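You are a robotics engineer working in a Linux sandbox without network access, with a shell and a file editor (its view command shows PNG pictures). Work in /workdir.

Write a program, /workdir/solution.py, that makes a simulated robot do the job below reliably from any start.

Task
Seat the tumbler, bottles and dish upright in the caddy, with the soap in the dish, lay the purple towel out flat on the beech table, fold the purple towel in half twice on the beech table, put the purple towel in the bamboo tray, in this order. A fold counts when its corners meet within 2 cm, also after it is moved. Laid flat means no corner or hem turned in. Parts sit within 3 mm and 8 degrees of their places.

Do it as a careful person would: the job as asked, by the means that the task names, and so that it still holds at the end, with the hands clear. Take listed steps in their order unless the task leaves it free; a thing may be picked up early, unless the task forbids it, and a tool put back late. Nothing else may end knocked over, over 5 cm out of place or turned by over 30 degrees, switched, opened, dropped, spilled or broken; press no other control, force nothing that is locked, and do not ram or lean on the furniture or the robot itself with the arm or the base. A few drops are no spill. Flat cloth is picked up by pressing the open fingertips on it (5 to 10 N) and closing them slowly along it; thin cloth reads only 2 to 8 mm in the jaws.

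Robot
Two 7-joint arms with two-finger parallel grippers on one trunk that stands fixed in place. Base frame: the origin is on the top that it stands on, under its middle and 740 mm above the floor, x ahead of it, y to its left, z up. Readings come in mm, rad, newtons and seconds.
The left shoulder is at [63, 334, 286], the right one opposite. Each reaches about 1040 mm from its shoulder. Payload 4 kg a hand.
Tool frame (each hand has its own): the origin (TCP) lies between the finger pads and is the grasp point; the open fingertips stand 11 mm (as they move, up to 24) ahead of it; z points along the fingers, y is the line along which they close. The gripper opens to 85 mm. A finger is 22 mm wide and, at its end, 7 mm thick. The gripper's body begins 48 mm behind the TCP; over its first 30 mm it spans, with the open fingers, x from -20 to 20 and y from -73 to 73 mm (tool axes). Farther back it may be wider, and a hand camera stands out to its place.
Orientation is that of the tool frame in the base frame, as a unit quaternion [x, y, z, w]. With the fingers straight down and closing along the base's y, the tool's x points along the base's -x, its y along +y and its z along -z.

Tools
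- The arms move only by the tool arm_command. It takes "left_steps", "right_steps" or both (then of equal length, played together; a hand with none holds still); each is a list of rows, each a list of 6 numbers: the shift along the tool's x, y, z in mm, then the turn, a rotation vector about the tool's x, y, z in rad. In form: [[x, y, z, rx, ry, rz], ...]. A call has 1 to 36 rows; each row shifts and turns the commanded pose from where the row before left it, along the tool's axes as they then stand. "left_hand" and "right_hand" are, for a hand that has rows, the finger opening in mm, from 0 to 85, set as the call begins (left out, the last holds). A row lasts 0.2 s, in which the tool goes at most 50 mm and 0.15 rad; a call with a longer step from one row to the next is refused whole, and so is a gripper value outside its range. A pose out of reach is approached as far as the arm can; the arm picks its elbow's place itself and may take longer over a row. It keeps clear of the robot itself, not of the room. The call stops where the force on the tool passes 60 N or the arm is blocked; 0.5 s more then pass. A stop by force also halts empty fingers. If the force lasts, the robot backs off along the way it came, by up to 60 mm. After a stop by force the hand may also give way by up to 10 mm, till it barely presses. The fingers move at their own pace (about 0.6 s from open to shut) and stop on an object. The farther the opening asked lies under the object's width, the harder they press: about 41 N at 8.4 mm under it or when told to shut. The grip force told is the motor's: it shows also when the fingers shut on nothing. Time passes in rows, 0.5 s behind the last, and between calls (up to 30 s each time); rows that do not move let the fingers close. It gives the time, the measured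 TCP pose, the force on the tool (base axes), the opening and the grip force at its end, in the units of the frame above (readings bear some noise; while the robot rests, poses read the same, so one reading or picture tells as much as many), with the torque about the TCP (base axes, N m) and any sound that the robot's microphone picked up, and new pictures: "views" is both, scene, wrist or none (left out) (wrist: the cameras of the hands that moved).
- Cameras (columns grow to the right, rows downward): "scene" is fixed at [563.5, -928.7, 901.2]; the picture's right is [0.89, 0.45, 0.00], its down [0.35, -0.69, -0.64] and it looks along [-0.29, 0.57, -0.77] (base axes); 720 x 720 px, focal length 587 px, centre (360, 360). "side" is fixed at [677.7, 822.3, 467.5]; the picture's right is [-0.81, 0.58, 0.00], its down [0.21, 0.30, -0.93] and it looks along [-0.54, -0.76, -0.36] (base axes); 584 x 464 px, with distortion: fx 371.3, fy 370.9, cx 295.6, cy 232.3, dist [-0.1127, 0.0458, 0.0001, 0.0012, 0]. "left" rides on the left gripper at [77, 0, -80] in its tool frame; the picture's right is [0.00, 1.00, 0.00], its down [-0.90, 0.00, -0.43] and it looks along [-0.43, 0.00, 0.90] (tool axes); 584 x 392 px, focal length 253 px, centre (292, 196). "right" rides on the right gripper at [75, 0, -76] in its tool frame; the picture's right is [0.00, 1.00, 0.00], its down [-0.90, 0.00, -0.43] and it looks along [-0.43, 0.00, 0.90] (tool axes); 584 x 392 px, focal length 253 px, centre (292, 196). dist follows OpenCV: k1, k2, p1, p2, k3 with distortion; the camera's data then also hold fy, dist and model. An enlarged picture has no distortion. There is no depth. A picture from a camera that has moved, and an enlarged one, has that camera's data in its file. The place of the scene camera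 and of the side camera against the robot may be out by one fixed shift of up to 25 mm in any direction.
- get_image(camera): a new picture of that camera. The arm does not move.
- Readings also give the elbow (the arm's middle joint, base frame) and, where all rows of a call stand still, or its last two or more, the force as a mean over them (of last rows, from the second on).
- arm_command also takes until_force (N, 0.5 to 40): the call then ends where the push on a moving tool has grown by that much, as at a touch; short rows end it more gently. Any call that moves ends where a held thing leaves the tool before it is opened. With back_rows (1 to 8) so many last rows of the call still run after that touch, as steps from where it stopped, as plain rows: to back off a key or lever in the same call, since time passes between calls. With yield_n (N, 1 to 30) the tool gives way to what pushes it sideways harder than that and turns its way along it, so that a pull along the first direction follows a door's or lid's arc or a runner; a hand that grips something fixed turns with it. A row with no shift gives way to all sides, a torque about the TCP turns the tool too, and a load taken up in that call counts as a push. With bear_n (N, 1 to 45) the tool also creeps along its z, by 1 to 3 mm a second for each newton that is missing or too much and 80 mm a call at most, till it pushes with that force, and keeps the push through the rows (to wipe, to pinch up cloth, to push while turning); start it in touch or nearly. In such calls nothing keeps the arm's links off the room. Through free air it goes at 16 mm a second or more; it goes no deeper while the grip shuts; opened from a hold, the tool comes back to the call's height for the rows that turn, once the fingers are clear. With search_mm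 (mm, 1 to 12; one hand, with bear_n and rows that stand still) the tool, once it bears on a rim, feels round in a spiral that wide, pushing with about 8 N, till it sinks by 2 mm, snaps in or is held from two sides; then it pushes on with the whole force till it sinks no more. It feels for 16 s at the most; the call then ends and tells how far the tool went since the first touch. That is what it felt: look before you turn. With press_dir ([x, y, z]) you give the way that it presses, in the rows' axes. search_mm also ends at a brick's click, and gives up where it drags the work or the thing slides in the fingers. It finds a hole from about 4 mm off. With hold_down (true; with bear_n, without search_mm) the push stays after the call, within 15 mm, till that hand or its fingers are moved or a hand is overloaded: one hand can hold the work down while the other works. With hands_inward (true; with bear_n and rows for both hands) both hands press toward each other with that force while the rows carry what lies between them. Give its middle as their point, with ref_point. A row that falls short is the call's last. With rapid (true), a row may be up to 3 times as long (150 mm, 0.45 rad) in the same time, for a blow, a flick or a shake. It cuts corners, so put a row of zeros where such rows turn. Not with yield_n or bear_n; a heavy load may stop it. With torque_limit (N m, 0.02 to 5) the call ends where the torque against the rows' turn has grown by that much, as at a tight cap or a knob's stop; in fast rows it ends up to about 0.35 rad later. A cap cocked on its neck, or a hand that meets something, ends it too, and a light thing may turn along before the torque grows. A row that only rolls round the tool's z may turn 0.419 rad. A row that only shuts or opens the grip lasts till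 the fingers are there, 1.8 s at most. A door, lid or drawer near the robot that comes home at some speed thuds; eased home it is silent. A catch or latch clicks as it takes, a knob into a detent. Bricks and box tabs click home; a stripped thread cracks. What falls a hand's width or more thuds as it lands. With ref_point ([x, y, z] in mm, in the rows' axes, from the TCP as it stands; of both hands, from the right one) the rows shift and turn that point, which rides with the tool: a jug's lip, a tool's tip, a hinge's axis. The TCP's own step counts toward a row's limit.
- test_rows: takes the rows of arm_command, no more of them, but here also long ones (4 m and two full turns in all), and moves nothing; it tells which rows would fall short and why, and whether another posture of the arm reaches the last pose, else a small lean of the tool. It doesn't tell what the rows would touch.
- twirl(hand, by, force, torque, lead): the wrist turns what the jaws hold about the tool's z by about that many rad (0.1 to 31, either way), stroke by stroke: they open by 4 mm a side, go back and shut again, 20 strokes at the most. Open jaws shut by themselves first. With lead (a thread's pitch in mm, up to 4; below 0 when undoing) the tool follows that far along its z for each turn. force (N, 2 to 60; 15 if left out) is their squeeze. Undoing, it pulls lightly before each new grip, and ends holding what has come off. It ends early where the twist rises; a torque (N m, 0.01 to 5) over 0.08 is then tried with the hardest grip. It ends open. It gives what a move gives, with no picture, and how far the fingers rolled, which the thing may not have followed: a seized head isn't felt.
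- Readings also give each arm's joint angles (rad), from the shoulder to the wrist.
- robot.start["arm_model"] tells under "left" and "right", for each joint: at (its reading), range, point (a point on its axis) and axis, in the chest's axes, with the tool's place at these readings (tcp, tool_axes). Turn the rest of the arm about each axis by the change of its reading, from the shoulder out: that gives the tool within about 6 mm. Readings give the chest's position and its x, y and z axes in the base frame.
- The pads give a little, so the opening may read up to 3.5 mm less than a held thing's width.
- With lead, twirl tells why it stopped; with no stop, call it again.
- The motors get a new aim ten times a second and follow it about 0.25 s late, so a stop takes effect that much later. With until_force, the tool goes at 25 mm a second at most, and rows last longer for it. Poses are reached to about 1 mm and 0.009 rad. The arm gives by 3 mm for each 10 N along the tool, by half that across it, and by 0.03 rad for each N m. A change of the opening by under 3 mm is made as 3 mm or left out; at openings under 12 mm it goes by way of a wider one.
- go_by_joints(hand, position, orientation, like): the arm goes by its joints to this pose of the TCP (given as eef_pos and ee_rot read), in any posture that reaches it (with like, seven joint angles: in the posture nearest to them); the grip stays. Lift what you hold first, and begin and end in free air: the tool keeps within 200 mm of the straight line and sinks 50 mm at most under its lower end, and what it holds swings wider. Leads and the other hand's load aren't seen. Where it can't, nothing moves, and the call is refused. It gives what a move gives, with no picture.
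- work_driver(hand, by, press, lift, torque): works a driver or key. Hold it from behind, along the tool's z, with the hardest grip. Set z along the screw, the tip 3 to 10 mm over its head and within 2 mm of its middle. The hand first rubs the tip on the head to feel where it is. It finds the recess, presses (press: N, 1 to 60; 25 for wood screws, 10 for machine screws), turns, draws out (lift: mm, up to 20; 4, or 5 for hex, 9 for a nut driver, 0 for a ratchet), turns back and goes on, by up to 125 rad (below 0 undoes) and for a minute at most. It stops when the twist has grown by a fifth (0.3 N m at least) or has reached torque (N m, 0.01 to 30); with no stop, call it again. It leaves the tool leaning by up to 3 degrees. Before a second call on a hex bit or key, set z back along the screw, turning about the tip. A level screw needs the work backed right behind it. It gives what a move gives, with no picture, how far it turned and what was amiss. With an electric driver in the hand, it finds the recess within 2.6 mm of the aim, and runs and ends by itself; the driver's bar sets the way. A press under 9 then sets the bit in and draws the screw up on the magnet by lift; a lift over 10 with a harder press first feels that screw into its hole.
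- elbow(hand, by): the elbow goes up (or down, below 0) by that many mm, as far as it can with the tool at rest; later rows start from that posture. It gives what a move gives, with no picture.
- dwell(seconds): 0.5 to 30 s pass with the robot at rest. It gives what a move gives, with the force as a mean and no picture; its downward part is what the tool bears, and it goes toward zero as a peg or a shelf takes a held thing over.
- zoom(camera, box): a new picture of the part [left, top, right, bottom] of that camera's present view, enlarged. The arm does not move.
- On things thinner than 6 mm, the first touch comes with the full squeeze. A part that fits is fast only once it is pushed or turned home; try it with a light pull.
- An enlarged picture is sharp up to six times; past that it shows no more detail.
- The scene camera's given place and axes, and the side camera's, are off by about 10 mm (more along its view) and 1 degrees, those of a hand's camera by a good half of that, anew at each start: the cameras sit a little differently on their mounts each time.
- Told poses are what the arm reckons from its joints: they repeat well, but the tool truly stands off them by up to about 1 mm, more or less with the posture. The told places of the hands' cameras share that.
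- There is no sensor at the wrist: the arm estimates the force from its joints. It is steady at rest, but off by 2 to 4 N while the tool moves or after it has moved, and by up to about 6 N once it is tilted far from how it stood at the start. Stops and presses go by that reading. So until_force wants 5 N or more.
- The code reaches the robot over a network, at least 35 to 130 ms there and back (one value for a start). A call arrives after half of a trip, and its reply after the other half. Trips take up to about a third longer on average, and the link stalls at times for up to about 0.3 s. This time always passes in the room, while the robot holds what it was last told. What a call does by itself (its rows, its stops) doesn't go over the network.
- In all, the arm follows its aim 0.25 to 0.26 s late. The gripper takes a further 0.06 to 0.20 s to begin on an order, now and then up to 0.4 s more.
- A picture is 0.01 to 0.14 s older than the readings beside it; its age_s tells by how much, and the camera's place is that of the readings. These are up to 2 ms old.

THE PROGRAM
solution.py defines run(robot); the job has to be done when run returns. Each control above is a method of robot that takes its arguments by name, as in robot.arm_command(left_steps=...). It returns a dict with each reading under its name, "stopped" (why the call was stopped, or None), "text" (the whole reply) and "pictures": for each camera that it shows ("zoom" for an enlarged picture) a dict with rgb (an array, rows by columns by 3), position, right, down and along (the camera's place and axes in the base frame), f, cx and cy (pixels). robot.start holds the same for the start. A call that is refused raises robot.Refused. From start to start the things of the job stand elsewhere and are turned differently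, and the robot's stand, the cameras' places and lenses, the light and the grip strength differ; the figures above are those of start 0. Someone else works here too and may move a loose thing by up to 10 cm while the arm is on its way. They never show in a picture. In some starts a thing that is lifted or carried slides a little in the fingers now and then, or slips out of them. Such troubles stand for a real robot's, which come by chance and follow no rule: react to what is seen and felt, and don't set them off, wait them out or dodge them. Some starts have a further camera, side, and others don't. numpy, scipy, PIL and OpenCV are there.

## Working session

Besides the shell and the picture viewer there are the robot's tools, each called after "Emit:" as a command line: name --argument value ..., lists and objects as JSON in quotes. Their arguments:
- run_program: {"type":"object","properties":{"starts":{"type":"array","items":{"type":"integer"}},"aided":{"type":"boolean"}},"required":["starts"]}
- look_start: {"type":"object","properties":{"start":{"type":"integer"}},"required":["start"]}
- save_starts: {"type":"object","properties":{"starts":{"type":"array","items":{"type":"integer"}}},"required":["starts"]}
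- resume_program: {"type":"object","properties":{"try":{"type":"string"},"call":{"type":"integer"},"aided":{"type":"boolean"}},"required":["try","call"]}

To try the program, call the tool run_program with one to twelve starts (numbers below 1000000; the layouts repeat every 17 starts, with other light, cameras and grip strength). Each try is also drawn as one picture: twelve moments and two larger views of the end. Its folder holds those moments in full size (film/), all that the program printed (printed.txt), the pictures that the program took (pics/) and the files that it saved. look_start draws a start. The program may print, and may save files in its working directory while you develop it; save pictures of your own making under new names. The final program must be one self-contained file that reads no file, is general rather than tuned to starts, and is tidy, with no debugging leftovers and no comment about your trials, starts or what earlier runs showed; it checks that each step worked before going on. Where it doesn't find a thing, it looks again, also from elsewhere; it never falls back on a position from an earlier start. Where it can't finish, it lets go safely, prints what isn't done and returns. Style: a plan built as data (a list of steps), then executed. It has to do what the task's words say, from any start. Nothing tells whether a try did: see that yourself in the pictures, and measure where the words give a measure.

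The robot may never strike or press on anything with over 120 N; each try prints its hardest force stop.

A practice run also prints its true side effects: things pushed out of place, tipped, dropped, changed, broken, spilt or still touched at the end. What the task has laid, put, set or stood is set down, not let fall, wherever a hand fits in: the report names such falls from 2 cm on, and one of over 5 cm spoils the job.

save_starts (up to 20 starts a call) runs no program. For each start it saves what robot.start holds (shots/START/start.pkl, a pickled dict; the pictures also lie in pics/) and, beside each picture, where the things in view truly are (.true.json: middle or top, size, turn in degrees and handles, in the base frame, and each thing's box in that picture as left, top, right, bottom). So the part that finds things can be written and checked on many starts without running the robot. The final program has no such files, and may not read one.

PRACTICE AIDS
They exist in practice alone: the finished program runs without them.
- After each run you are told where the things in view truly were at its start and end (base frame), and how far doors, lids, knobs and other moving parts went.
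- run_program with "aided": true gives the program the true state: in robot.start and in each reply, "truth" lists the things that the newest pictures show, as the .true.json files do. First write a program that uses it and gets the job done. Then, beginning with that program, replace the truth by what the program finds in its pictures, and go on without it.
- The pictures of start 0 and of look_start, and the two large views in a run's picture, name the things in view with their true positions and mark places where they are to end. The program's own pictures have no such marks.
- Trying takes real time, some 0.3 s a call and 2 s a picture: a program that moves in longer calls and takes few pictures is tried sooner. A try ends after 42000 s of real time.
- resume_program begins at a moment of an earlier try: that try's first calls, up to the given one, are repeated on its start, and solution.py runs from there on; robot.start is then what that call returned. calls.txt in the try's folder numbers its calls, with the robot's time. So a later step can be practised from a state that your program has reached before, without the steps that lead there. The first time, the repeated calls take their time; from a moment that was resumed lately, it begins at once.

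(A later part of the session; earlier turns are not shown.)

```bash
cd /workdir/runs; cat /tmp/f2.py; python3 /tmp/f2.py 022_start17 022_start20 022_start19 022_start22 2>&1 | cut -c1-200 | head -130
```

```text
# offsets of the four corners through fold 1 and 2 (L1 = bottom right, L2 = top right, L3 = top left, L4 = bottom left)
import sys,re,numpy as np
np.set_printoptions(precision=0,suppress=True,linewidth=200)
get=lambda l: np.array(eval(re.search(r'\(\[\[.*\]\]',l).group(0)[1:]),float)
for run in sys.argv[1:]:
    L=open(run+'/log.txt').read().split('\n'); I=[k for k,l in enumerate(L) if l.startswith('FOLD1')]
    if not I: continue
    i=I[-1]; r=[k for k,l in enumerate(L[:i]) if l.startswith('RECT')][-1]; c=get(L[r]); m=c.mean(0)
    o=np.argsort(np.arctan2(c[:,1]-m[1],c[:,0]-m[0]))
    print('==',run)
    for l in L[r:]:
        if '[[' in l and re.search(r'pinch|_take |fold_over |brush_open |open_rise|^FOLD|^RECT|^TRAY',l) and 'PIC' not in l and 'put_in' not in l:
            c=get(l)[o]; g=re.search(r'L(\[.*?\])w([\d.]+)F\d+ R(\[.*?\])w([\d.]+)',l)
            print(l.split()[0][:18].ljust(18),(g.group(1)+g.group(3)).replace(' ','').ljust(28) if g else ' '*28,'L1',c[0,:2],'2-1',c[1,:2]-c[0,:2],'3-4',c[2,:2]-c[3,:2],'4-1',c[3,:2]-c[0,:2],'z',c[:,2])
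        elif '# far' in l: print(l)
        if l[:5]=='FOLD2': break
== 022_start17
RECT                                            L1 [  65. -210.] 2-1 [495.  -4.] 3-4 [494.  -5.] 4-1 [  3. 295.] z [4. 3. 9. 8.]
224_take_pinch     [540,66,27][538,-195,26]     L1 [  65. -210.] 2-1 [495.  -4.] 3-4 [494.  -5.] 4-1 [  3. 295.] z [4. 3. 9. 8.]
225_take_pinch     [540,66,20][538,-195,23]     L1 [  65. -210.] 2-1 [495.  -4.] 3-4 [493.  -5.] 4-1 [  3. 295.] z [4. 3. 9. 8.]
226_take_pinch     [540,65,27][540,-195,28]     L1 [  90. -215.] 2-1 [454.   2.] 3-4 [448.  -8.] 4-1 [  4. 296.] z [ 4.  5. 20.  8.]
227_fold_over_take [547,75,207][546,-188,206]   L1 [ 286. -203.] 2-1 [262.  -4.] 3-4 [254.  -9.] 4-1 [  8. 296.] z [  4. 183. 201.   8.]
   # far [ 280.3 -199.6] [288.2  95.1] shifts [-7.1 -9.8  0. ] [-10.9  -4.1   0. ]
230_fold_lengthwis [342,73,47][346,-194,47]     L1 [ 282. -200.] 2-1 [ 66. -11.] 3-4 [ 49. -12.] 4-1 [ 12. 293.] z [ 4. 25. 40.  8.]
231_fold_over_brus [342,73,46][346,-194,46]     L1 [ 282. -200.] 2-1 [ 70. -12.] 3-4 [ 21. -17.] 4-1 [ 12. 293.] z [ 4. 19. 43.  8.]
232_fold_over_brus [375,73,81][379,-195,82]     L1 [ 282. -200.] 2-1 [ 70. -12.] 3-4 [ 13. -17.] 4-1 [ 12. 293.] z [ 4. 19. 41.  8.]
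234_fold_over_brus [374,73,81][379,-195,82]     L1 [ 282. -201.] 2-1 [-5. -6.] 3-4 [ -9. -12.] 4-1 [ 12. 294.] z [ 4. 13.  7.  4.]
235_fold_over_brus [257,74,43][262,-192,42]     L1 [ 282. -201.] 2-1 [-5. -6.] 3-4 [ -9. -12.] 4-1 [ 12. 294.] z [ 4. 13.  7.  4.]
237_brush_open_ris [257,134,260][262,-252,260]  L1 [ 282. -201.] 2-1 [-5. -6.] 3-4 [ -9. -12.] 4-1 [ 12. 294.] z [ 4. 13.  7.  4.]
FOLD1                                           L1 [ 282. -201.] 2-1 [-5. -6.] 3-4 [ -9. -12.] 4-1 [ 12. 294.] z [ 4. 13.  7.  4.]
245_take_pinch     [303,69,31][505,62,32]       L1 [ 282. -201.] 2-1 [-5. -6.] 3-4 [ -9. -12.] 4-1 [ 12. 294.] z [ 4. 13.  7.  4.]
246_take_pinch     [304,68,23][506,60,23]       L1 [ 282. -201.] 2-1 [-5. -6.] 3-4 [ -9. -12.] 4-1 [ 12. 294.] z [ 4. 13.  7.  4.]
247_take_pinch     [305,65,29][509,60,30]       L1 [ 283. -173.] 2-1 [-4. -8.] 3-4 [-6.  3.] 4-1 [ 18. 238.] z [ 3.  8. 52.  6.]
248_fold_over_take [295,-18,115][496,-20,112]   L1 [ 283. -174.] 2-1 [-3. -7.] 3-4 [-5. -2.] 4-1 [  8. 159.] z [  3.  10. 140.  92.]
   # far [ 522.6 -183.2] [ 284.2 -186.7] shifts [-4.2 -3.9  0. ] [ 3.5 -6.5  0. ]
251_fold_across_fo [296,-109,57][491,-106,57]   L1 [ 283. -175.] 2-1 [-3. -8.] 3-4 [-7. -1.] 4-1 [10. 68.] z [ 3. 10. 81. 34.]
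252_fold_over_brus [296,-109,57][491,-106,57]   L1 [ 283. -175.] 2-1 [-3. -8.] 3-4 [ -3. -25.] 4-1 [ 0. 71.] z [ 3. 10. 41. 34.]
253_fold_over_brus [298,-76,93][492,-73,96]     L1 [ 283. -175.] 2-1 [-4. -8.] 3-4 [  0. -86.] 4-1 [ 0. 71.] z [ 3.  9. 19. 34.]
255_fold_over_brus [298,-76,92][492,-74,96]     L1 [ 283. -175.] 2-1 [-4. -8.] 3-4 [  0. -86.] 4-1 [ 0. 71.] z [ 3.  9. 19. 34.]
256_fold_over_brus [293,-194,53][489,-191,57]   L1 [ 283. -175.] 2-1 [-4. -8.] 3-4 [  0. -17.] 4-1 [0. 2.] z [ 3.  9. 19. 23.]
258_brush_open_ris [293,-134,260][488,-251,260] L1 [ 283. -175.] 2-1 [-4. -8.] 3-4 [  0. -17.] 4-1 [0. 2.] z [ 3.  9. 19. 23.]
FOLD2                                           L1 [ 283. -175.] 2-1 [-4. -8.] 3-4 [  0. -17.] 4-1 [0. 2.] z [ 3.  9. 19. 23.]
== 022_start20
RECT                                            L1 [  65. -207.] 2-1 [493.   2.] 3-4 [496.  -1.] 4-1 [  0. 296.] z [3. 3. 6. 5.]
227_take_pinch     [540,73,26][539,-191,27]     L1 [  65. -207.] 2-1 [493.   2.] 3-4 [496.  -1.] 4-1 [  0. 296.] z [3. 3. 6. 5.]
228_take_pinch     [540,73,21][539,-191,21]     L1 [  65. -207.] 2-1 [493.   2.] 3-4 [496.  -1.] 4-1 [  0. 296.] z [3. 4. 6. 5.]
229_take_pinch     [540,71,27][540,-190,26]     L1 [  93. -209.] 2-1 [449.   5.] 3-4 [448.  -7.] 4-1 [ -1. 297.] z [ 3. 16. 18.  5.]
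230_fold_over_take [546,79,206][545,-186,206]   L1 [ 293. -204.] 2-1 [254.   4.] 3-4 [257.  -3.] 4-1 [ -3. 296.] z [  3. 195. 197.   5.]
   # far [ 286.5 -203.6] [286.   91.6] shifts [ -0.7 -12.2   0. ] [-12.8  -6.1   0. ]
233_fold_lengthwis [340,69,47][351,-197,46]     L1 [ 293. -204.] 2-1 [61. -7.] 3-4 [ 51. -13.] 4-1 [ -3. 296.] z [ 3. 36. 38.  5.]
234_fold_over_brus [340,71,47][351,-197,46]     L1 [ 293. -204.] 2-1 [38.  7.] 3-4 [ 27. -19.] 4-1 [ -3. 296.] z [ 3. 49. 45.  5.]
235_fold_over_brus [373,72,81][384,-198,82]     L1 [ 293. -204.] 2-1 [ 5. -5.] 3-4 [-5. -8.] 4-1 [ -3. 296.] z [ 3. 13. 10.  3.]
237_fold_over_brus [373,71,81][384,-198,82]     L1 [ 293. -204.] 2-1 [ 5. -5.] 3-4 [-5. -8.] 4-1 [ -3. 296.] z [ 3. 13. 10.  3.]
238_fold_over_brus [255,70,41][267,-196,42]     L1 [ 293. -204.] 2-1 [ 5. -5.] 3-4 [-6. -9.] 4-1 [ -3. 296.] z [ 3. 13. 10.  3.]
240_brush_open_ris [256,132,260][267,-256,259]  L1 [ 293. -204.] 2-1 [ 5. -5.] 3-4 [-6. -9.] 4-1 [ -3. 296.] z [ 3. 13. 10.  3.]
FOLD1                                           L1 [ 293. -204.] 2-1 [ 5. -5.] 3-4 [-6. -9.] 4-1 [ -3. 296.] z [ 3. 13. 10.  3.]
248_take_pinch     [300,63,32][507,65,31]       L1 [ 293. -204.] 2-1 [ 5. -5.] 3-4 [-6. -9.] 4-1 [ -3. 296.] z [ 3. 13. 10.  3.]
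249_take_pinch     [300,63,23][507,64,22]       L1 [ 293. -204.] 2-1 [ 5. -5.] 3-4 [-6. -9.] 4-1 [ -3. 296.] z [ 3. 13. 10.  3.]
250_take_pinch     [302,60,28][510,64,28]       L1 [ 295. -176.] 2-1 [ 6. -6.] 3-4 [-6.  2.] 4-1 [  0. 236.] z [ 3. 13. 16.  7.]
251_fold_over_take [301,-21,114][500,-16,111]   L1 [ 295. -176.] 2-1 [ 6. -6.] 3-4 [-6.  0.] 4-1 [ -1. 157.] z [  3.  13. 102.  93.]
   # far [ 540.8 -175.6] [ 294.8 -186.6] shifts [ 1.6 -1.3  0. ] [-0.1 -3.9  0. ]
254_fold_across_fo [304,-110,56][504,-100,57]   L1 [ 295. -176.] 2-1 [ 6. -6.] 3-4 [-6.  1.] 4-1 [ 1. 68.] z [ 3. 13. 45. 36.]
255_fold_over_brus [303,-109,56][504,-101,57]   L1 [ 295. -176.] 2-1 [ 6. -6.] 3-4 [ -3. -18.] 4-1 [-6. 73.] z [ 3. 13. 42. 29.]
256_fold_over_brus [303,-77,93][504,-68,97]     L1 [ 295. -176.] 2-1 [ 6. -7.] 3-4 [ -1. -82.] 4-1 [-6. 72.] z [ 3. 10. 15. 29.]
258_fold_over_brus [303,-77,93][504,-68,97]     L1 [ 295. -176.] 2-1 [ 6. -7.] 3-4 [ -1. -81.] 4-1 [-6. 71.] z [ 3. 10. 15. 30.]
259_fold_over_brus [305,-195,53][506,-186,56]   L1 [ 295. -176.] 2-1 [ 6. -7.] 3-4 [ -2. -17.] 4-1 [-5.  7.] z [ 3. 10. 16. 24.]
261_brush_open_ris [306,-135,260][508,-244,260] L1 [ 295. -176.] 2-1 [ 6. -7.] 3-4 [ -2. -17.] 4-1 [-5.  7.] z [ 3. 10. 16. 24.]
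FOLD2                                           L1 [ 295. -176.] 2-1 [ 6. -7.] 3-4 [ -2. -17.] 4-1 [-5.  7.] z [ 3. 10. 16. 24.]
== 022_start19
RECT                                            L1 [  64. -208.] 2-1 [495.  -1.] 3-4 [495.  -4.] 4-1 [  0. 298.] z [ 3.  9. 10.  3.]
215_take_pinch     [540,71,26][539,-194,26]     L1 [  64. -208.] 2-1 [495.  -1.] 3-4 [495.  -4.] 4-1 [  0. 298.] z [ 3.  9. 10.  3.]
216_take_pinch     [541,71,21][539,-194,21]     L1 [  64. -208.] 2-1 [495.  -1.] 3-4 [495.  -4.] 4-1 [  0. 298.] z [ 3. 10. 11.  3.]
217_take_pinch     [541,69,27][539,-194,27]     L1 [  94. -209.] 2-1 [446.   4.] 3-4 [447. -22.] 4-1 [ -1. 297.] z [ 3. 20. 34.  3.]
218_take_pinch                                  L1 [  94. -209.] 2-1 [446.   4.] 3-4 [472. -17.] 4-1 [ -1. 297.] z [ 3. 20. 29.  3.]
219_take_pinch                                  L1 [  94. -209.] 2-1 [446.   4.] 3-4 [473. -17.] 4-1 [ -1. 297.] z [ 3. 20. 28.  3.]
220_take_pinch                                  L1 [  95. -200.] 2-1 [445.  -5.] 3-4 [430. -24.] 4-1 [ 14. 296.] z [ 3. 20. 26.  3.]
221_fold_over_take [544,76,204][544,-187,205]   L1 [ 289. -185.] 2-1 [256. -13.] 3-4 [237. -35.] 4-1 [ 19. 297.] z [  3. 198. 203.   3.]
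   # far [ 285.  -183.5] [308.6 109.3] shifts [-2.   2.7  0. ] [8.1 7.1 0. ]
225_fold_lengthwis [361,84,45][350,-182,46]     L1 [ 289. -185.] 2-1 [62. -8.] 3-4 [ 54. -27.] 4-1 [ 18. 297.] z [ 3. 39. 45.  3.]
226_fold_over_brus [361,84,45][351,-182,46]     L1 [ 289. -185.] 2-1 [ 73. -13.] 3-4 [ 79. -26.] 4-1 [ 18. 297.] z [ 3. 32. 39.  3.]
227_fold_over_brus [394,84,82][383,-182,82]     L1 [ 289. -185.] 2-1 [ 73. -13.] 3-4 [ 85. -20.] 4-1 [ 18. 297.] z [ 3. 32. 18.  3.]
229_fold_over_brus [394,84,82][384,-182,82]     L1 [ 289. -185.] 2-1 [ 73. -13.] 3-4 [ 85. -20.] 4-1 [ 18. 297.] z [ 3. 32. 18.  3.]
230_fold_over_brus [277,86,42][267,-181,42]     L1 [ 291. -192.] 2-1 [  5. -10.] 3-4 [  4. -31.] 4-1 [-21. 289.] z [ 3.  6. 33.  3.]
232_brush_open_ris [276,146,260][267,-241,260]  L1 [ 291. -192.] 2-1 [  5. -10.] 3-4 [-20. -21.] 4-1 [-21. 289.] z [ 3.  6. 13.  3.]
FOLD1                                           L1 [ 291. -192.] 2-1 [  5. -10.] 3-4 [-20. -21.] 4-1 [-21. 289.] z [ 3.  6. 13.  3.]
240_take_pinch     [272,70,30][476,89,31]       L1 [ 291. -192.] 2-1 [  5. -10.] 3-4 [-20. -21.] 4-1 [-21. 289.] z [ 3.  6. 13.  3.]
241_take_pinch     [273,70,25][476,88,23]       L1 [ 291. -192.] 2-1 [  5. -10.] 3-4 [-20. -21.] 4-1 [-21. 289.] z [ 3.  6. 13.  3.]
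242_take_pinch     [274,70,31][477,90,31]       L1 [ 295. -175.] 2-1 [ 6. -8.] 3-4 [-17.   0.] 4-1 [-20. 246.] z [ 3.  5. 43.  7.]
243_fold_over_take [283,-18,116][483,5,112]     L1 [ 295. -175.] 2-1 [ 6. -8.] 3-4 [-16.  -4.] 4-1 [-11. 160.] z [  3.   5. 129.  92.]
   # far [ 543.8 -143.4] [ 307.  -188.1] shifts [-0.4  0.4  0. ] [  6.4 -11.3   0. ]
246_fold_across_fo [302,-111,58][495,-74,57]    L1 [ 295. -175.] 2-1 [ 6. -7.] 3-4 [-16.  -4.] 4-1 [ 8. 67.] z [ 3.  5. 70. 33.]
247_fold_over_brus [302,-110,57][495,-74,57]    L1 [ 295. -175.] 2-1 [ 6. -8.] 3-4 [-13. -17.] 4-1 [ 3. 74.] z [ 3.  5. 54. 27.]
248_fold_over_brus [298,-77,93][490,-42,97]     L1 [ 295. -175.] 2-1 [ 6. -8.] 3-4 [-13. -17.] 4-1 [ 3. 74.] z [ 3.  5. 54. 27.]
250_fold_over_brus [298,-77,92][490,-42,97]     L1 [ 295. -175.] 2-1 [ 6. -8.] 3-4 [-13. -17.] 4-1 [ 3. 74.] z [ 3.  5. 54. 27.]
251_fold_over_brus [314,-194,52][507,-157,57]   L1 [ 292. -172.] 2-1 [ 5. -8.] 3-4 [-16. -17.] 4-1 [16.  8.] z [ 3.  6. 15. 27.]
253_brush_open_ris [314,-134,262][506,-219,260] L1 [ 292. -172.] 2-1 [ 5. -8.] 3-4 [-15. -17.] 4-1 [15.  8.] z [ 3.  6. 15. 27.]
FOLD2                                           L1 [ 292. -172.] 2-1 [ 5. -8.] 3-4 [-15. -17.] 4-1 [15.  8.] z [ 3.  6. 15. 27.]
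== 022_start22
RECT                                            L1 [  61. -209.] 2-1 [495.   1.] 3-4 [495.   4.] 4-1 [  2. 294.] z [3. 9. 3. 6.]
387_take_pinch     [540,73,26][539,-194,25]     L1 [  61. -209.] 2-1 [495.   1.] 3-4 [495.   4.] 4-1 [  2. 294.] z [3. 9. 3. 6.]
388_take_pinch     [540,73,20][539,-194,21]     L1 [  61. -209.] 2-1 [495.   1.] 3-4 [494.   3.] 4-1 [  2. 294.] z [ 3. 10.  5.  6.]
389_take_pinch     [540,70,26][540,-194,27]     L1 [  84. -200.] 2-1 [457.  -2.] 3-4 [442. -14.] 4-1 [ 14. 294.] z [ 3. 35. 17.  6.]
390_take_pinch                                  L1 [  85. -200.] 2-1 [479.  15.] 3-4 [442. -14.] 4-1 [ 13. 294.] z [ 3. 26. 17.  6.]
391_take_pinch                                  L1 [  85. -200.] 2-1 [479.  15.] 3-4 [442. -14.] 4-1 [ 13. 294.] z [ 3. 24. 17.  6.]
392_take_pinch                                  L1 [ 115. -216.] 2-1 [423.  33.] 3-4 [437.   0.] 4-1 [-12. 296.] z [ 3. 33. 17.  6.]
393_fold_over_take [545,77,205][546,-186,205]   L1 [ 311. -227.] 2-1 [235.  52.] 3-4 [256.  19.] 4-1 [-22. 295.] z [  3. 212. 196.   6.]
   # far [ 309.1 -222.8] [280.6  69.5] shifts [ 20.3 -25.1   0. ] [-15.7 -23.7   0. ]
397_fold_lengthwis [336,53,45][373,-211,46]     L1 [ 311. -227.] 2-1 [63. 27.] 3-4 [48. -6.] 4-1 [-22. 295.] z [ 3. 53. 35.  6.]
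398_fold_over_brus [336,53,46][374,-210,46]     L1 [ 311. -227.] 2-1 [89. 27.] 3-4 [46. -3.] 4-1 [-22. 295.] z [ 3. 38. 40.  7.]
399_fold_over_brus [370,53,82][407,-210,83]     L1 [ 311. -227.] 2-1 [96. 19.] 3-4 [46. -3.] 4-1 [-22. 295.] z [ 3. 20. 40.  7.]
401_fold_over_brus [370,53,82][407,-210,83]     L1 [ 311. -227.] 2-1 [96. 19.] 3-4 [46. -3.] 4-1 [-22. 295.] z [ 3. 20. 40.  7.]
402_fold_over_brus [252,53,42][289,-210,41]     L1 [ 278. -211.] 2-1 [23.  9.] 3-4 [-2. -6.] 4-1 [ 13. 287.] z [ 3. 18. 11.  4.]
404_brush_open_ris [253,113,261][288,-270,260]  L1 [ 278. -211.] 2-1 [-10.  10.] 3-4 [-2. -6.] 4-1 [ 13. 287.] z [ 3. 17. 11.  4.]
FOLD1                                           L1 [ 278. -211.] 2-1 [-10.  10.] 3-4 [-2. -6.] 4-1 [ 13. 287.] z [ 3. 17. 11.  4.]
412_take_pinch     [312,49,31][507,50,32]       L1 [ 278. -211.] 2-1 [-10.  10.] 3-4 [-2. -6.] 4-1 [ 13. 287.] z [ 3. 17. 11.  4.]
413_take_pinch     [311,48,24][507,49,24]       L1 [ 278. -211.] 2-1 [-10.  10.] 3-4 [-3. -6.] 4-1 [ 14. 287.] z [ 3. 17. 12.  4.]
414_take_pinch     [314,44,28][510,48,32]       L1 [ 282. -194.] 2-1 [-8.  7.] 3-4 [0. 1.] 4-1 [ 12. 238.] z [ 3. 15. 19.  6.]
415_fold_over_take [301,-21,111][494,-40,109]   L1 [ 273. -183.] 2-1 [-8.  9.] 3-4 [ 0. -1.] 4-1 [  8. 166.] z [  3.  15. 102.  89.]
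   # far [ 510.2 -198.3] [ 266.4 -179. ] shifts [-8.5  1.6  0. ] [-14.8  -0.2   0. ]
418_fold_across_fo [282,-103,56][480,-120,57]   L1 [ 273. -189.] 2-1 [-8.  8.] 3-4 [0. 0.] 4-1 [-11.  90.] z [ 3. 15. 48. 34.]
419_fold_over_brus [282,-102,56][480,-119,57]   L1 [ 273. -189.] 2-1 [-8.  8.] 3-4 [-1. -6.] 4-1 [-8. 98.] z [ 3. 15. 41. 26.]
420_fold_over_brus [284,-70,94][483,-86,97]     L1 [ 273. -189.] 2-1 [-8.  8.] 3-4 [-1. -6.] 4-1 [-8. 98.] z [ 3. 15. 41. 26.]
422_fold_over_brus [284,-70,94][483,-86,97]     L1 [ 273. -189.] 2-1 [-8.  8.] 3-4 [-1. -6.] 4-1 [-8. 98.] z [ 3. 15. 41. 26.]
423_fold_over_brus [275,-188,53][474,-204,57]   L1 [ 273. -189.] 2-1 [-9.  8.] 3-4 [ -1. -26.] 4-1 [-12.  28.] z [ 3.  9. 14. 28.]
425_brush_open_ris [274,-126,260][474,-262,261] L1 [ 273. -189.] 2-1 [-9.  8.] 3-4 [ -1. -26.] 4-1 [-12.  28.] z [ 3.  9. 14. 28.]
FOLD2                                           L1 [ 273. -189.] 2-1 [-9.  8.] 3-4 [ -1. -26.] 4-1 [-12.  28.] z [ 3.  9. 14. 28.]
```

```bash
cd /workdir/runs; for s in 21 22; do echo == $s; sed -n '/STEP find the tray/,$p' 022_start$s/log.txt | grep -v "PIC\|find_tray\|park_both" | sed 's/,[01]\.[0-9]*)//' | cut -c1-210 | head -95; done
```

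```text
== 21
STEP find the tray 227
142_act_mark_out t230 R[399, -523, 329]w85.0F1   
   # tray [401.3 164.4  -2. ] -178.32 0.94
STEP lay the towel out flat 235
147_outline_survey t242 L[400, 159, 330]w85.0F2 R[331, -85, 370]w85.0F2 ([[408,-220,3],[247,-300,3],[180,-242,14],[431,-162,5]]  
   # edges
150_hang_from_pinch t249 L[410, -198, 34]w60.5F2 ([[413,-222,3],[247,-300,3],[180,-243,14],[435,-162,4]]  
151_hang_from_pinch t250 L[410, -198, 27]w60.5F2 ([[415,-223,2],[247,-300,3],[181,-243,14],[435,-162,3]]  
152_hang_from_pinch t252 L[410, -200, 30]w11.3F11 ([[415,-206,1],[248,-300,3],[181,-243,13],[429,-204,11]]  
153_open_up_hang_from t259 L[447, -55, 768]w9.4F4 ([[428,-162,549],[506,-76,269],[521,-154,393],[446,-86,786]]  
154_hang_from_raise_elbow t261 L[446, -56, 768]w9.4F4 ([[431,-160,547],[509,-67,270],[529,-153,393],[445,-87,786]]  
155_take_tip_sight t266 R[440, -241, 294]w85.0F2 ([[428,-160,547],[504,-66,270],[527,-156,394],[445,-86,786]]  
156_sight_raise_elbow t267 R[440, -241, 294]w85.0F3 ([[428,-160,547],[504,-66,270],[528,-158,394],[445,-86,787]]  
158_take_tip_take_tip t269 L[440, -50, 708]w9.4F4 ([[420,-153,486],[497,-62,209],[518,-158,334],[438,-81,726]]  
159_take_tip_sight t270 R[360, -241, 296]w85.0F2 ([[419,-151,485],[500,-60,209],[518,-156,334],[438,-81,726]]  
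161_take_tip_sight t272 R[520, -238, 294]w85.0F1 ([[422,-153,486],[501,-60,209],[521,-155,334],[438,-81,726]]  
163_take_tip_take_tip t274 R[491, -68, 233]w85.0F4 ([[422,-151,485],[503,-57,210],[522,-158,334],[439,-80,726]]  
164_take_tip_raise_elbow t275 R[491, -68, 233]w85.0F3 ([[422,-151,485],[504,-58,210],[522,-157,334],[439,-80,726]]  
165_take_tip_take_tip t277 R[492, -68, 233]w2.7F3 ([[424,-150,484],[491,-52,210],[517,-171,336],[439,-81,726]]  
TIP right 478
166_open_up_hand_over t282 L[441, 141, 465]w9.4F3 R[441, -49, 776]w2.7F3 ([[412,-14,577],[441,-33,799],[450,-108,534],[441,114,443]]  
167_open_up_hand_over t284 L[441, 142, 465]w85.0F3 ([[416,-18,392],[440,-34,799],[425,-109,534],[474,55,289]]  
168_open_up_hand_over t285 L[441, 188, 482]w85.0F2 ([[395,-33,394],[441,-34,799],[468,-101,535],[438,60,289]]  
169_take_tip_sight t287 L[439, 139, 295]w85.0F4 ([[381,-53,397],[440,-34,799],[450,-107,533],[441,63,288]]  
171_take_tip_take_tip t289 R[440, -50, 649]w2.7F3 ([[385,-31,269],[439,-34,673],[450,-106,407],[458,60,161]]  
172_take_tip_sight t290 L[360, 140, 295]w85.0F4 ([[380,-25,270],[439,-34,672],[460,-103,408],[462,55,160]]  
174_take_tip_sight t292 L[520, 140, 295]w85.0F5 ([[380,-28,270],[439,-34,673],[458,-105,407],[460,60,161]]  
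176_take_tip_sight t293 L[440, 140, 295]w85.0F2 ([[381,-30,269],[439,-34,672],[458,-104,407],[460,60,161]]  
178_take_tip_take_tip t295 R[440, -50, 738]w2.7F2 ([[384,-31,358],[439,-34,761],[463,-102,497],[459,59,250]]  
179_take_tip_sight t296 L[360, 140, 294]w85.0F4 ([[383,-30,358],[439,-34,761],[461,-103,496],[460,57,249]]  
181_take_tip_sight t298 L[520, 140, 295]w85.0F4 ([[383,-30,358],[439,-34,761],[458,-104,496],[459,59,250]]  
183_take_tip_take_tip t300 L[467, 52, 263]w85.0F7 ([[382,-29,358],[439,-34,761],[458,-104,496],[459,59,250]]  
184_take_tip_raise_elbow t301 L[468, 52, 263]w85.0F6 ([[382,-30,358],[439,-34,761],[459,-104,496],[459,59,250]]  
185_take_tip_take_tip t307 L[468, 52, 263]w2.7F6 ([[377,-27,359],[439,-34,761],[462,-103,497],[468,66,251]]  
TIP left 486
186_open_up_hand_over t312 L[439, -50, 775]w2.7F3 R[440, -244, 460]w2.7F2 ([[444,-68,589],[440,-237,433],[373,-77,410],[438,-35,789]]  
187_open_up_hand_over t314 R[440, -244, 459]w85.0F2 ([[415,-45,596],[496,-57,341],[401,-48,406],[438,-34,789]]  
188_open_up_hand_over t315 R[439, -291, 476]w85.0F3 ([[449,-60,589],[496,-176,346],[389,-123,407],[438,-34,789]]  
189_take_tip_sight t317 R[440, -239, 296]w85.0F2 ([[438,-56,590],[476,-149,340],[381,-71,407],[438,-34,789]]  
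191_take_tip_take_tip t319 L[440, -49, 646]w2.7F4 ([[443,-60,459],[489,-144,210],[390,-74,275],[439,-35,659]]  
192_take_tip_sight t320 R[440, -241, 294]w85.0F2 ([[444,-60,459],[486,-145,210],[392,-69,275],[439,-35,659]]  
194_take_tip_take_tip t321 L[440, -50, 655]w2.7F2 ([[444,-61,469],[481,-153,220],[391,-80,285],[440,-35,669]]  
195_take_tip_sight t322 R[360, -240, 295]w85.0F3 ([[445,-61,469],[481,-151,220],[393,-78,284],[440,-35,669]]  
197_take_tip_sight t324 R[520, -240, 295]w85.0F2 ([[445,-60,469],[484,-150,220],[393,-77,285],[440,-35,669]]  
199_take_tip_take_tip t326 R[477, -140, 237]w85.0F2 ([[447,-58,469],[485,-126,219],[400,-76,284],[440,-35,669]]  
200_take_tip_take_tip t329 R[477, -141, 237]w3.5F2 ([[444,-54,469],[477,-142,223],[396,-79,284],[440,-35,669]]  
TIP right 430
201_open_up_hand_over t334 L[440, 122, 496]w2.7F4 R[442, -49, 776]w3.1F2 ([[490,-14,319],[441,-50,788],[503,-90,556],[439,140,489]]  
202_open_up_hand_over t336 L[440, 122, 496]w84.6F4 ([[457,-15,326],[441,-51,787],[453,-99,554],[450,143,509]]  
203_open_up_hand_over t337 L[440, 169, 513]w84.6F3 ([[304,-27,315],[441,-51,787],[336,98,589],[518,-65,201]]  
204_take_tip_sight t339 L[438, 139, 295]w85.0F4 ([[515,11,304],[441,-51,787],[359,-86,547],[473,-59,195]]  
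206_take_tip_take_tip t341 R[439, -50, 796]w3.1F2 ([[489,-47,319],[439,-51,808],[338,-54,567],[453,-96,217]]  
207_take_tip_sight t342 L[360, 140, 295]w85.0F3 ([[497,-31,319],[439,-51,808],[335,-55,569],[449,-102,217]]  
209_take_tip_sight t344 L[520, 140, 295]w84.6F4 ([[506,-23,321],[439,-51,808],[337,-52,567],[465,-83,216]]  
211_take_tip_take_tip t347 L[448, -136, 246]w85.0F5 ([[477,36,322],[439,-51,808],[356,-77,564],[445,-113,221]]  
212_take_tip_raise_elbow t348 L[447, -136, 246]w85.0F4 ([[497,18,322],[439,-51,808],[363,-83,563],[459,-111,220]]  
213_take_tip_take_tip t352 L[448, -136, 246]w3.1F4 ([[480,48,325],[439,-51,808],[354,-78,565],[447,-116,224]]  
TIP left 557
214_open_up_lay_diagonal t357 L[399, 181, 480]w2.3F2 R[401, -220, 481]w3.1F2 ([[327,198,405],[406,-231,475],[327,-6,379],[405,209,486]]  
215_open_up_lay_diagonal t360 L[304, 349, 350]w2.3F2 R[133, -174, 352]w3.1F2 ([[239,268,249],[137,-186,353],[146,54,279],[310,367,371]]  
216_lay_diagonal_raise_elbow t362 R[133, -174, 352]w3.1F2 ([[244,267,248],[138,-186,353],[145,54,278],[310,367,371]]  
217_open_up_lay_diagonal t366 L[569, 262, 70]w2.3F3 R[400, -260, 41]w3.1F2 ([[348,167,10],[406,-272,42],[390,-25,31],[575,280,91]]  
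218_lay_diagonal_release t368 L[569, 262, 69]w85.0F2 ([[346,160,11],[405,-272,43],[390,-27,23],[584,227,5]]  
219_release_rise t369 L[569, 262, 261]w85.0F3 ([[346,160,11],[405,-272,43],[390,-27,23],[584,227,5]]  
220_open_up_lay_by_ear t372 L[311, 11, 260]w85.0F1 ([[346,160,11],[405,-272,43],[390,-27,23],[584,227,5]]  
   # TROUBLE no corner lies next to the held one
223_execute_put_down t374 R[400, -260, 41]w60.1F1 ([[346,160,11],[380,-258,23],[393,-21,19],[584,227,5]]  
224_put_down_withdraw t375 L[311, 11, 260]w85.0F1 ([[346,160,11],[380,-258,23],[393,-21,19],[584,227,5]]  
225_put_down_withdraw t379 L[399, 158, 330]w85.0F2 ([[346,160,11],[380,-258,23],[393,-21,19],[584,227,5]]  
226_put_down_withdraw t380 R[400, -260, 200]w84.6F2 ([[346,160,11],[380,-258,23],[393,-21,19],[584,227,5]]  
227_put_down_withdraw t382 R[400, -521, 330]w84.6F2 ([[346,160,11],[380,-258,23],[393,-21,19],[584,227,5]]  
228_put_down_withdraw t383 L[399, 158, 330]w85.0F2 ([[346,160,11],[380,-258,23],[393,-21,19],[584,227,5]]  
229_put_down_withdraw t384 L[399, 158, 330]w85.0F2 ([[346,160,11],[380,-258,23],[393,-21,19],[584,227,5]]  
230_put_down_withdraw t385 R[400, -520, 331]w84.6F2 ([[346,160,11],[380,-258,23],[393,-21,19],[584,227,5]]  
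231_put_down_withdraw t386 R[400, -521, 330]w84.6F2 ([[346,160,11],[380,-258,23],[393,-21,19],[584,227,5]]  
232_outline_survey t389 L[400, 159, 330]w85.0F2 R[330, -84, 368]w84.6F1 ([[346,160,11],[380,-258,23],[393,-21,19],[584,227,5]]  
233_survey_raise_elbow t390 R[330, -85, 368]w84.6F1 ([[346,160,11],[380,-258,23],[393,-21,19],[584,227,5]]  
235_outline_survey t393 L[399, 158, 330]w85.0F2 R[463, -56, 420]w84.6F1 ([[346,160,11],[380,-258,23],[393,-21,19],[584,227,5]]  
RECT False (array([438.9,  -2.5]), array([ 1. , -0.1]), array([228.9, 539. ])) 57520 ([[346, 160, 11], [380, -258, 23], [393, -21, 19], [584, 227, 5]], 0.4)
STEP lay the towel out flat 393
   # edges
238_hang_from_pinch t400 L[386, 151, 41]w60.5F2 ([[346,160,11],[380,-258,23],[393,-21,19],[584,227,5]]  
239_hang_from_pinch t400 L[386, 151, 37]w60.5F3 ([[346,160,11],[380,-257,23],[393,-21,19],[584,227,5]]  
240_hang_from_pinch t402 L[386, 151, 35]w0.0F4 ([[346,160,10],[380,-257,23],[393,-21,18],[584,227,5]]  
241_hang_from_pinch t403 L[385, 153, 40]w64.0F1 ([[346,161,11],[380,-257,23],[393,-21,18],[584,227,5]]  
242_hang_from_pinch t404 L[386, 153, 32]w64.0F2 ([[346,161,11],[380,-257,23],[393,-21,18],[584,227,5]]  
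243_hang_from_pinch t406 L[387, 152, 33]w5.1F12 ([[349,150,25],[383,-257,22],[384,-19,12],[584,227,5]]  
244_open_up_hang_from t412 L[443, -50, 769]w4.3F3 ([[430,-57,732],[429,-144,367],[443,-104,280],[396,-108,569]]  
245_take_tip_sight t417 R[439, -241, 296]w84.6F3 ([[430,-57,732],[434,-148,368],[455,-113,280],[404,-115,568]]  
247_take_tip_take_tip t419 L[440, -50, 683]w4.3F2 ([[428,-57,647],[429,-147,283],[445,-113,195],[401,-114,483]]  
248_take_tip_sight t420 R[360, -240, 295]w84.6F2 ([[428,-57,647],[430,-146,283],[450,-113,195],[402,-115,483]]  
250_take_tip_sight t422 R[520, -239, 294]w84.6F2 ([[428,-57,647],[429,-147,283],[448,-113,195],[401,-115,483]]  
252_take_tip_take_tip t424 R[454, -108, 213]w84.6F1 ([[428,-57,647],[430,-146,283],[449,-113,195],[402,-115,483]]  
253_take_tip_take_tip t426 R[454, -108, 213]w2.3F1 ([[428,-57,647],[438,-147,283],[454,-115,196],[402,-119,483]]  
TIP right 474
== 22
STEP find the tray 245
142_act_mark_out t249 R[400, -441, 329]w85.0F2   
   # tray [401.9 273.2  -1.9] 4.12 0.98
STEP lay the towel out flat 254
147_outline_survey t260 L[400, 253, 331]w85.0F1 R[328, -40, 368]w85.0F1 ([[408,-120,3],[247,-200,3],[180,-143,14],[431,-62,5]]  
   # edges
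151_hang_from_pinch t270 L[414, -94, 34]w60.5F2 ([[412,-122,3],[247,-200,3],[180,-143,14],[432,-62,5]]  
152_hang_from_pinch t271 L[414, -94, 27]w60.5F1 ([[414,-123,2],[247,-200,3],[180,-143,14],[432,-62,3]]  
153_hang_from_pinch t277 L[416, -97, 29]w7.0F9 ([[416,-105,1],[247,-200,3],[181,-143,14],[430,-85,2]]  
154_open_up_hang_from t283 L[446, -53, 768]w6.2F4 ([[418,-108,518],[425,-141,264],[450,-49,383],[438,-115,789]]  
155_take_tip_sight t288 R[441, -240, 295]w85.0F2 ([[415,-105,517],[418,-129,264],[443,-42,384],[438,-115,789]]  
157_take_tip_take_tip t290 L[440, -50, 693]w6.2F3 ([[410,-103,441],[419,-125,188],[441,-39,309],[430,-111,714]]  
158_take_tip_raise_elbow t291 L[440, -50, 693]w6.2F3 ([[409,-103,442],[416,-125,189],[440,-38,310],[430,-112,714]]  
159_take_tip_sight t293 R[359, -242, 295]w85.0F1 ([[410,-103,442],[417,-125,188],[440,-38,310],[430,-111,714]]  
161_take_tip_sight t295 R[521, -239, 296]w85.0F2 ([[410,-103,442],[416,-125,189],[440,-39,309],[430,-111,714]]  
163_take_tip_take_tip t298 R[420, -123, 208]w85.0F1 ([[410,-103,442],[416,-124,188],[440,-39,309],[430,-112,714]]  
164_take_tip_take_tip t300 R[420, -124, 208]w2.7F1 ([[413,-105,442],[420,-124,189],[474,-32,311],[430,-112,714]]  
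TIP right 491
165_open_up_hand_over t306 L[440, 146, 456]w6.2F2 R[440, -51, 776]w2.7F1 ([[367,-30,390],[440,-51,792],[532,-137,738],[436,95,421]]  
166_open_up_hand_over t307 L[440, 146, 456]w85.0F1 ([[374,-20,357],[439,-51,792],[526,-140,736],[482,40,437]]  
167_open_up_hand_over t309 L[439, 193, 472]w85.0F1 ([[355,-58,360],[440,-51,792],[526,-140,736],[504,-24,440]]  
168_take_tip_sight t311 L[440, 139, 295]w85.0F3 ([[358,-46,360],[439,-51,792],[526,-139,736],[507,-6,440]]  
170_take_tip_take_tip t313 R[440, -50, 645]w2.7F3 ([[365,-47,228],[440,-50,662],[526,-139,606],[502,-5,308]]  
171_take_tip_sight t314 L[440, 140, 295]w85.0F3 ([[364,-48,228],[440,-50,662],[526,-139,607],[502,-2,308]]  
173_take_tip_take_tip t315 R[440, -49, 636]w2.7F2 ([[368,-46,218],[440,-49,652],[526,-138,597],[498,6,298]]  
174_take_tip_sight t316 L[360, 140, 295]w85.0F3 ([[368,-46,218],[440,-49,652],[525,-138,597],[502,4,299]]  
176_take_tip_sight t318 L[520, 141, 295]w85.0F4 ([[367,-46,219],[440,-49,652],[526,-138,597],[501,4,299]]  
178_take_tip_take_tip t321 L[385, -41, 238]w85.0F4 ([[366,-46,219],[440,-49,652],[525,-138,597],[500,4,298]]  
179_take_tip_raise_elbow t323 L[386, -41, 238]w85.0F4 ([[366,-46,219],[440,-49,652],[526,-138,597],[500,3,298]]  
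180_take_tip_take_tip t325 L[386, -41, 238]w5.5F4 ([[388,-47,215],[440,-49,652],[525,-138,597],[498,-7,299]]  
TIP left 402
181_open_up_hand_over t331 L[440, -51, 775]w4.3F4 R[442, -212, 514]w2.7F2 ([[440,-54,798],[442,-216,500],[459,-20,516],[449,-15,822]]  
182_open_up_hand_over t332 R[442, -211, 514]w85.0F3 ([[439,-54,798],[449,-124,461],[489,-19,518],[448,-15,822]]  
183_open_up_hand_over t334 R[442, -258, 531]w85.0F2 ([[439,-54,798],[443,-92,459],[474,-4,521],[448,-15,822]]  
184_take_tip_sight t336 R[440, -239, 296]w85.0F3 ([[439,-54,798],[443,-88,460],[460,-24,517],[448,-15,822]]  
186_take_tip_take_tip t338 L[441, -50, 646]w4.3F4 ([[440,-53,668],[445,-86,330],[468,-13,389],[449,-14,692]]  
187_take_tip_sight t339 R[440, -240, 295]w85.0F4 ([[440,-53,668],[441,-84,330],[465,-14,389],[449,-14,693]]  
189_take_tip_take_tip t341 L[440, -50, 515]w4.3F4 ([[439,-53,538],[443,-83,200],[465,-12,259],[448,-14,562]]  
190_take_tip_take_tip t345 L[440, -50, 515]w3.9F5 ([[440,-52,538],[461,-74,199],[441,-3,259],[426,-15,559]]  
191_take_tip_sight t346 R[440, -240, 295]w85.0F4 ([[440,-52,538],[459,-75,199],[440,-4,259],[426,-15,559]]  
193_take_tip_take_tip t348 L[440, -50, 533]w3.9F4 ([[440,-52,556],[462,-75,216],[441,-5,277],[426,-16,577]]  
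194_take_tip_sight t349 R[360, -240, 296]w85.0F1 ([[440,-53,556],[461,-74,216],[440,-4,277],[426,-16,576]]  
196_take_tip_sight t351 R[520, -239, 296]w85.0F2 ([[440,-52,556],[460,-75,216],[440,-5,277],[427,-15,577]]  
198_take_tip_take_tip t353 R[460, -104, 236]w85.0F2 ([[440,-52,556],[457,-68,217],[442,-4,277],[426,-15,576]]  
199_take_tip_take_tip t356 R[460, -105, 236]w4.3F2 ([[440,-52,556],[461,-67,217],[470,5,277],[427,-16,576]]  
TIP right 303
200_open_up_hand_over t362 L[439, 71, 578]w3.9F3 R[438, -51, 775]w3.5F2 ([[440,76,557],[443,-19,789],[524,-91,757],[537,121,498]]  
201_open_up_hand_over t364 L[439, 71, 578]w85.0F3 ([[455,83,548],[443,-20,789],[524,-84,752],[552,146,511]]  
202_open_up_hand_over t366 L[439, 118, 595]w85.0F2 ([[467,131,561],[444,-20,788],[524,-86,754],[560,194,531]]  
203_take_tip_sight t368 L[441, 141, 295]w85.0F4 ([[383,-18,306],[441,-17,794],[379,52,615],[530,-55,236]]  
205_take_tip_take_tip t369 R[441, -50, 759]w3.5F3 ([[360,13,295],[443,-16,778],[491,8,592],[479,-117,214]]  
206_take_tip_sight t371 L[360, 140, 295]w85.0F3 ([[350,-10,296],[443,-16,778],[502,8,597],[459,-96,211]]  
208_take_tip_sight t372 L[520, 140, 295]w85.0F3 ([[385,19,292],[443,-16,778],[514,21,605],[426,-117,213]]  
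210_take_tip_take_tip t375 L[454, -97, 237]w85.0F4 ([[392,23,292],[443,-16,778],[516,13,605],[436,-105,212]]  
211_take_tip_take_tip t377 L[454, -97, 237]w2.7F4 ([[413,32,291],[443,-16,778],[514,4,602],[454,-125,214]]  
TIP left 525
212_open_up_lay_diagonal t382 L[400, 170, 480]w2.7F3 R[400, -210, 481]w3.9F1 ([[358,159,370],[405,-209,442],[426,-75,395],[407,168,440]]  
213_open_up_lay_diagonal t385 L[294, 318, 350]w2.3F1 R[132, -173, 352]w3.9F2 ([[202,203,76],[138,-193,318],[90,-59,196],[303,338,315]]  
214_lay_diagonal_raise_elbow t388 R[132, -173, 352]w3.9F1 ([[244,186,71],[138,-193,318],[129,-80,178],[303,338,316]]  
215_open_up_lay_diagonal t392 L[559, 231, 70]w2.3F1 R[399, -260, 44]w3.9F1 ([[284,183,37],[405,-279,10],[287,-119,3],[564,250,36]]  
216_lay_diagonal_release t394 L[559, 232, 69]w85.0F1 ([[284,181,41],[405,-279,10],[287,-119,3],[561,241,41]]  
217_release_rise t396 L[559, 231, 260]w85.0F2 ([[284,181,41],[405,-279,10],[287,-119,3],[561,241,41]]  
218_open_up_lay_by_ear t399 L[310, 10, 260]w85.0F1 ([[284,181,41],[405,-279,10],[287,-119,3],[561,241,41]]  
220_take_pinch t404 L[328, -102, 26]w60.5F3 ([[284,181,40],[405,-279,10],[287,-119,3],[561,241,41]]  
221_take_pinch t406 L[329, -101, 23]w60.8F7 ([[284,181,40],[405,-279,10],[288,-119,2],[561,241,41]]  
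222_take_pinch t408 L[330, -103, 29]w8.2F10 ([[280,160,33],[404,-278,9],[305,-104,3],[576,186,37]]  
223_drape_take t415 L[631, 50, 400]w6.2F20 R[604, -166, 437]w3.9F21 ([[698,128,128],[608,-165,399],[624,34,373],[686,-7,-10]]  
224_g_drape t417 L[480, 76, 329]w0.0F2 R[441, -192, 367]w3.9F2 ([[409,-71,3],[443,-203,327],[402,-192,191],[587,-176,-66]] STOP stopped in row 7 (left hand): the held thing left the tool; the commanded pose is 
   # TROUBLE stopped in row 7 (left hand): the held thing left the tool; the commanded pose is now the measured one
226_put_down_withdraw t419 L[480, 76, 330]w85.0F2 ([[409,-70,3],[443,-203,327],[407,-202,192],[578,-175,-66]]  
227_put_down_withdraw t422 L[400, 252, 330]w85.0F0 ([[409,-70,3],[443,-203,327],[409,-200,192],[578,-176,-66]]  
228_put_down_withdraw t423 L[400, 252, 330]w85.0F0 ([[409,-70,3],[443,-203,327],[412,-201,192],[578,-176,-66]]  
229_put_down_withdraw t424 L[400, 252, 330]w85.0F1 ([[409,-70,3],[443,-203,327],[414,-201,191],[578,-176,-66]]  
230_execute_put_down t430 R[372, -89, 70]w3.5F1 ([[312,12,3],[384,-99,37],[359,-104,27],[520,-153,3]]  
231_execute_put_down t431 R[371, -89, 70]w60.5F1 ([[312,12,3],[384,-99,42],[358,-104,31],[520,-153,3]]  
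232_put_down_withdraw t432 L[400, 251, 330]w85.0F1 ([[312,12,3],[384,-99,42],[358,-104,31],[520,-153,3]]  
233_put_down_withdraw t433 L[400, 251, 331]w85.0F2 ([[312,12,3],[384,-99,42],[358,-104,31],[520,-153,3]]  
234_put_down_withdraw t434 R[372, -90, 200]w85.0F2 ([[312,12,3],[385,-101,43],[359,-104,29],[520,-153,3]]  
235_put_down_withdraw t437 R[402, -428, 330]w85.0F2 ([[312,12,3],[385,-101,43],[359,-104,29],[520,-153,3]]  
236_put_down_withdraw t438 L[400, 251, 331]w85.0F2 ([[312,12,3],[385,-101,43],[359,-104,29],[520,-153,3]]  
237_put_down_withdraw t439 L[399, 252, 329]w85.0F1 ([[312,12,3],[385,-101,43],[359,-104,29],[520,-153,3]]  
238_put_down_withdraw t440 R[402, -428, 330]w85.0F2 ([[312,12,3],[385,-101,43],[359,-104,29],[520,-153,3]]  
239_put_down_withdraw t440 R[400, -428, 330]w85.0F1 ([[312,12,3],[385,-101,43],[359,-104,29],[520,-153,3]]  
240_outline_survey t444 L[400, 252, 331]w85.0F3 R[368, -68, 369]w85.0F2 ([[312,12,3],[385,-101,43],[359,-104,29],[520,-153,3]]  
RECT False (array([375.5, -98.4]), array([ 0.9, -0.4]), array([307.7, 157.7])) 30703 ([[312, 12, 3], [385, -101, 43], [359, -104, 29], [520, -153, 3]], 0.21)
STEP lay the towel out flat 444
   # edges
243_hang_from_pinch t451 L[268, -60, 36]w60.5F1 ([[312,12,3],[384,-100,44],[357,-104,30],[520,-153,3]]  
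244_hang_from_pinch t452 L[269, -60, 29]w60.5F4 ([[312,12,3],[383,-99,44],[357,-104,30],[520,-153,3]]  
245_hang_from_pinch t454 L[271, -59, 32]w12.1F11 ([[301,-3,3],[384,-98,46],[350,-121,31],[520,-150,3]]  
246_open_up_hang_from t461 L[444, -51, 769]w7.4F3 ([[447,-60,539],[506,-91,808],[407,-118,775],[408,-123,492]]  
247_take_tip_sight t465 R[440, -240, 294]w85.0F2 ([[442,-61,539],[505,-91,807],[407,-118,775],[403,-124,493]]  
249_take_tip_take_tip t467 L[440, -51, 639]w7.4F3 ([[434,-59,409],[502,-90,678],[401,-117,645],[394,-125,364]]  
250_take_tip_sight t468 R[440, -239, 295]w85.0F2 ([[440,-61,408],[502,-90,678],[401,-117,645],[399,-123,363]]  
252_take_tip_take_tip t470 L[440, -50, 509]w7.4F3 ([[439,-57,278],[504,-89,548],[400,-116,514],[398,-122,233]]  
```

```bash
cd /workdir/runs; for d in 021_* 022_*; do awk -v d=$d '/^RECT True/{f=1} /^FOLD2/{f=0} f && /take_pinch|fold_over_take/ {print d, $1, $2, $3, $4}' $d/log.txt | grep -v "w60\.\|w80\.\|w59\.\|w79\." | cut -c1-120; done; echo; echo all table pinches with readings 0.5..3.3; grep -h "pinch t" 01[0-9]_*/log.txt 02*/log.txt | grep "w[12]\.[0-9]F\|w3\.[012]F" | cut -c1-90 | head -30
```

```text
021_start0 083_take_pinch t203 L[542, 75,
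021_start0 084_take_pinch t204 L[542, 74,
021_start0 085_take_pinch t206 L[541, 72,
021_start0 086_fold_over_take t210 L[548, 84,
021_start0 109_take_pinch t241 L[300, 76,
021_start0 110_take_pinch t242 L[300, 76,
021_start0 111_take_pinch t245 L[301, 76,
021_start0 112_fold_over_take t247 L[302, -17,
021_start11 083_take_pinch t204 L[532, 66,
021_start11 084_take_pinch t205 L[532, 66,
021_start11 085_take_pinch t208 L[532, 65,
021_start11 086_fold_over_take t211 L[545, 93,
021_start11 108_take_pinch t241 L[293, 79,
021_start11 109_take_pinch t242 L[293, 78,
021_start11 110_take_pinch t246 L[295, 78,
021_start11 111_fold_over_take t248 L[295, -16,
021_start3 085_take_pinch t206 L[540, 66,
021_start3 086_take_pinch t206 L[540, 66,
021_start3 087_take_pinch t207 L[540, 65,
021_start3 088_take_pinch t208 L[539, 64,
021_start3 089_take_pinch t210 L[539, 64,
021_start3 090_take_pinch t211 L[540, 63,
021_start3 091_take_pinch t216 L[539, 64,
021_start3 092_fold_over_take t220 L[546, 78,
021_start3 114_take_pinch t248 L[298, 82,
021_start3 115_take_pinch t249 L[298, 81,
021_start3 116_take_pinch t251 L[299, 81,
021_start3 117_take_pinch t252 L[299, 79,
021_start3 118_take_pinch t253 L[299, 77,
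021_start3 119_take_pinch t255 L[300, 79,
021_start3 120_take_pinch t256 L[300, 79,
021_start3 121_fold_over_take t259 L[295, -5,
021_start8 117_take_pinch t255 L[527, 58,
021_start8 118_take_pinch t256 L[527, 59,
021_start8 119_take_pinch t258 L[527, 58,
021_start8 120_take_pinch t259 L[527, 57,
021_start8 121_take_pinch t261 L[526, 56,
021_start8 122_take_pinch t262 L[526, 57,
021_start8 123_take_pinch t268 L[527, 56,
021_start8 124_fold_over_take t272 L[551, 32,
021_start8 146_take_pinch t301 L[308, 26,
021_start8 147_take_pinch t302 L[308, 26,
021_start8 148_take_pinch t304 L[309, 24,
021_start8 149_take_pinch t305 L[309, 24,
021_start8 150_take_pinch t306 L[310, 21,
021_start8 151_take_pinch t308 L[310, 22,
021_start8 152_take_pinch t309 L[310, 23,
021_start8 153_fold_over_take t312 L[307, -63,
022_start17 224_take_pinch t434 L[540, 66,
022_start17 225_take_pinch t436 L[540, 66,
022_start17 226_take_pinch t441 L[540, 65,
022_start17 227_fold_over_take t445 L[547, 75,
022_start17 245_take_pinch t477 L[303, 69,
022_start17 246_take_pinch t478 L[304, 68,
022_start17 247_take_pinch t481 L[305, 65,
022_start17 248_fold_over_take t484 L[295, -18,
022_start19 215_take_pinch t430 L[540, 71,
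022_start19 216_take_pinch t431 L[541, 71,
022_start19 217_take_pinch t434 L[541, 69,
022_start19 218_take_pinch t435 L[539, 73,
022_start19 219_take_pinch t436 L[540, 72,
022_start19 220_take_pinch t439 L[539, 71,
022_start19 221_fold_over_take t443 L[544, 76,
022_start19 240_take_pinch t476 L[272, 70,
022_start19 241_take_pinch t477 L[273, 70,
022_start19 242_take_pinch t480 L[274, 70,
022_start19 243_fold_over_take t482 L[283, -18,
022_start20 227_take_pinch t443 L[540, 73,
022_start20 228_take_pinch t444 L[540, 73,
022_start20 229_take_pinch t446 L[540, 71,
022_start20 230_fold_over_take t450 L[546, 79,
022_start20 248_take_pinch t482 L[300, 63,
022_start20 249_take_pinch t483 L[300, 63,
022_start20 250_take_pinch t486 L[302, 60,
022_start20 251_fold_over_take t488 L[301, -21,
022_start22 387_take_pinch t774 L[540, 73,
022_start22 388_take_pinch t775 L[540, 73,
022_start22 389_take_pinch t777 L[540, 70,
022_start22 390_take_pinch t779 R[538, -194,
022_start22 391_take_pinch t780 R[538, -195,
022_start22 392_take_pinch t783 R[537, -194,
022_start22 393_fold_over_take t786 L[545, 77,
022_start22 412_take_pinch t821 L[312, 49,
022_start22 413_take_pinch t822 L[311, 48,
022_start22 414_take_pinch t825 L[314, 44,
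022_start22 415_fold_over_take t828 L[301, -21,

all table pinches with readings 0.5..3.3
085_drape_pinch t179 L[546, -190, 28]w0.0F7 R[107, -158, 32]w3.2F10 ([[586,61,3],[127,51,3
074_drape_pinch t154 L[292, -48, 27]w1.1F9 R[416, -180, 30]w9.6F8 ([[257,-61,3],[576,218,9
080_drape_pinch t154 L[264, -45, 28]w2.7F9 R[395, -235, 32]w4.1F9 ([[347,160,3],[356,-269,
217_take_pinch t434 L[541, 69, 27]w3.2F11 R[539, -194, 27]w4.8F9 ([[540,-205,20],[94,-209,
389_take_pinch t777 L[540, 70, 26]w4.7F10 R[540, -194, 27]w2.7F8 ([[541,-202,35],[84,-200,
```

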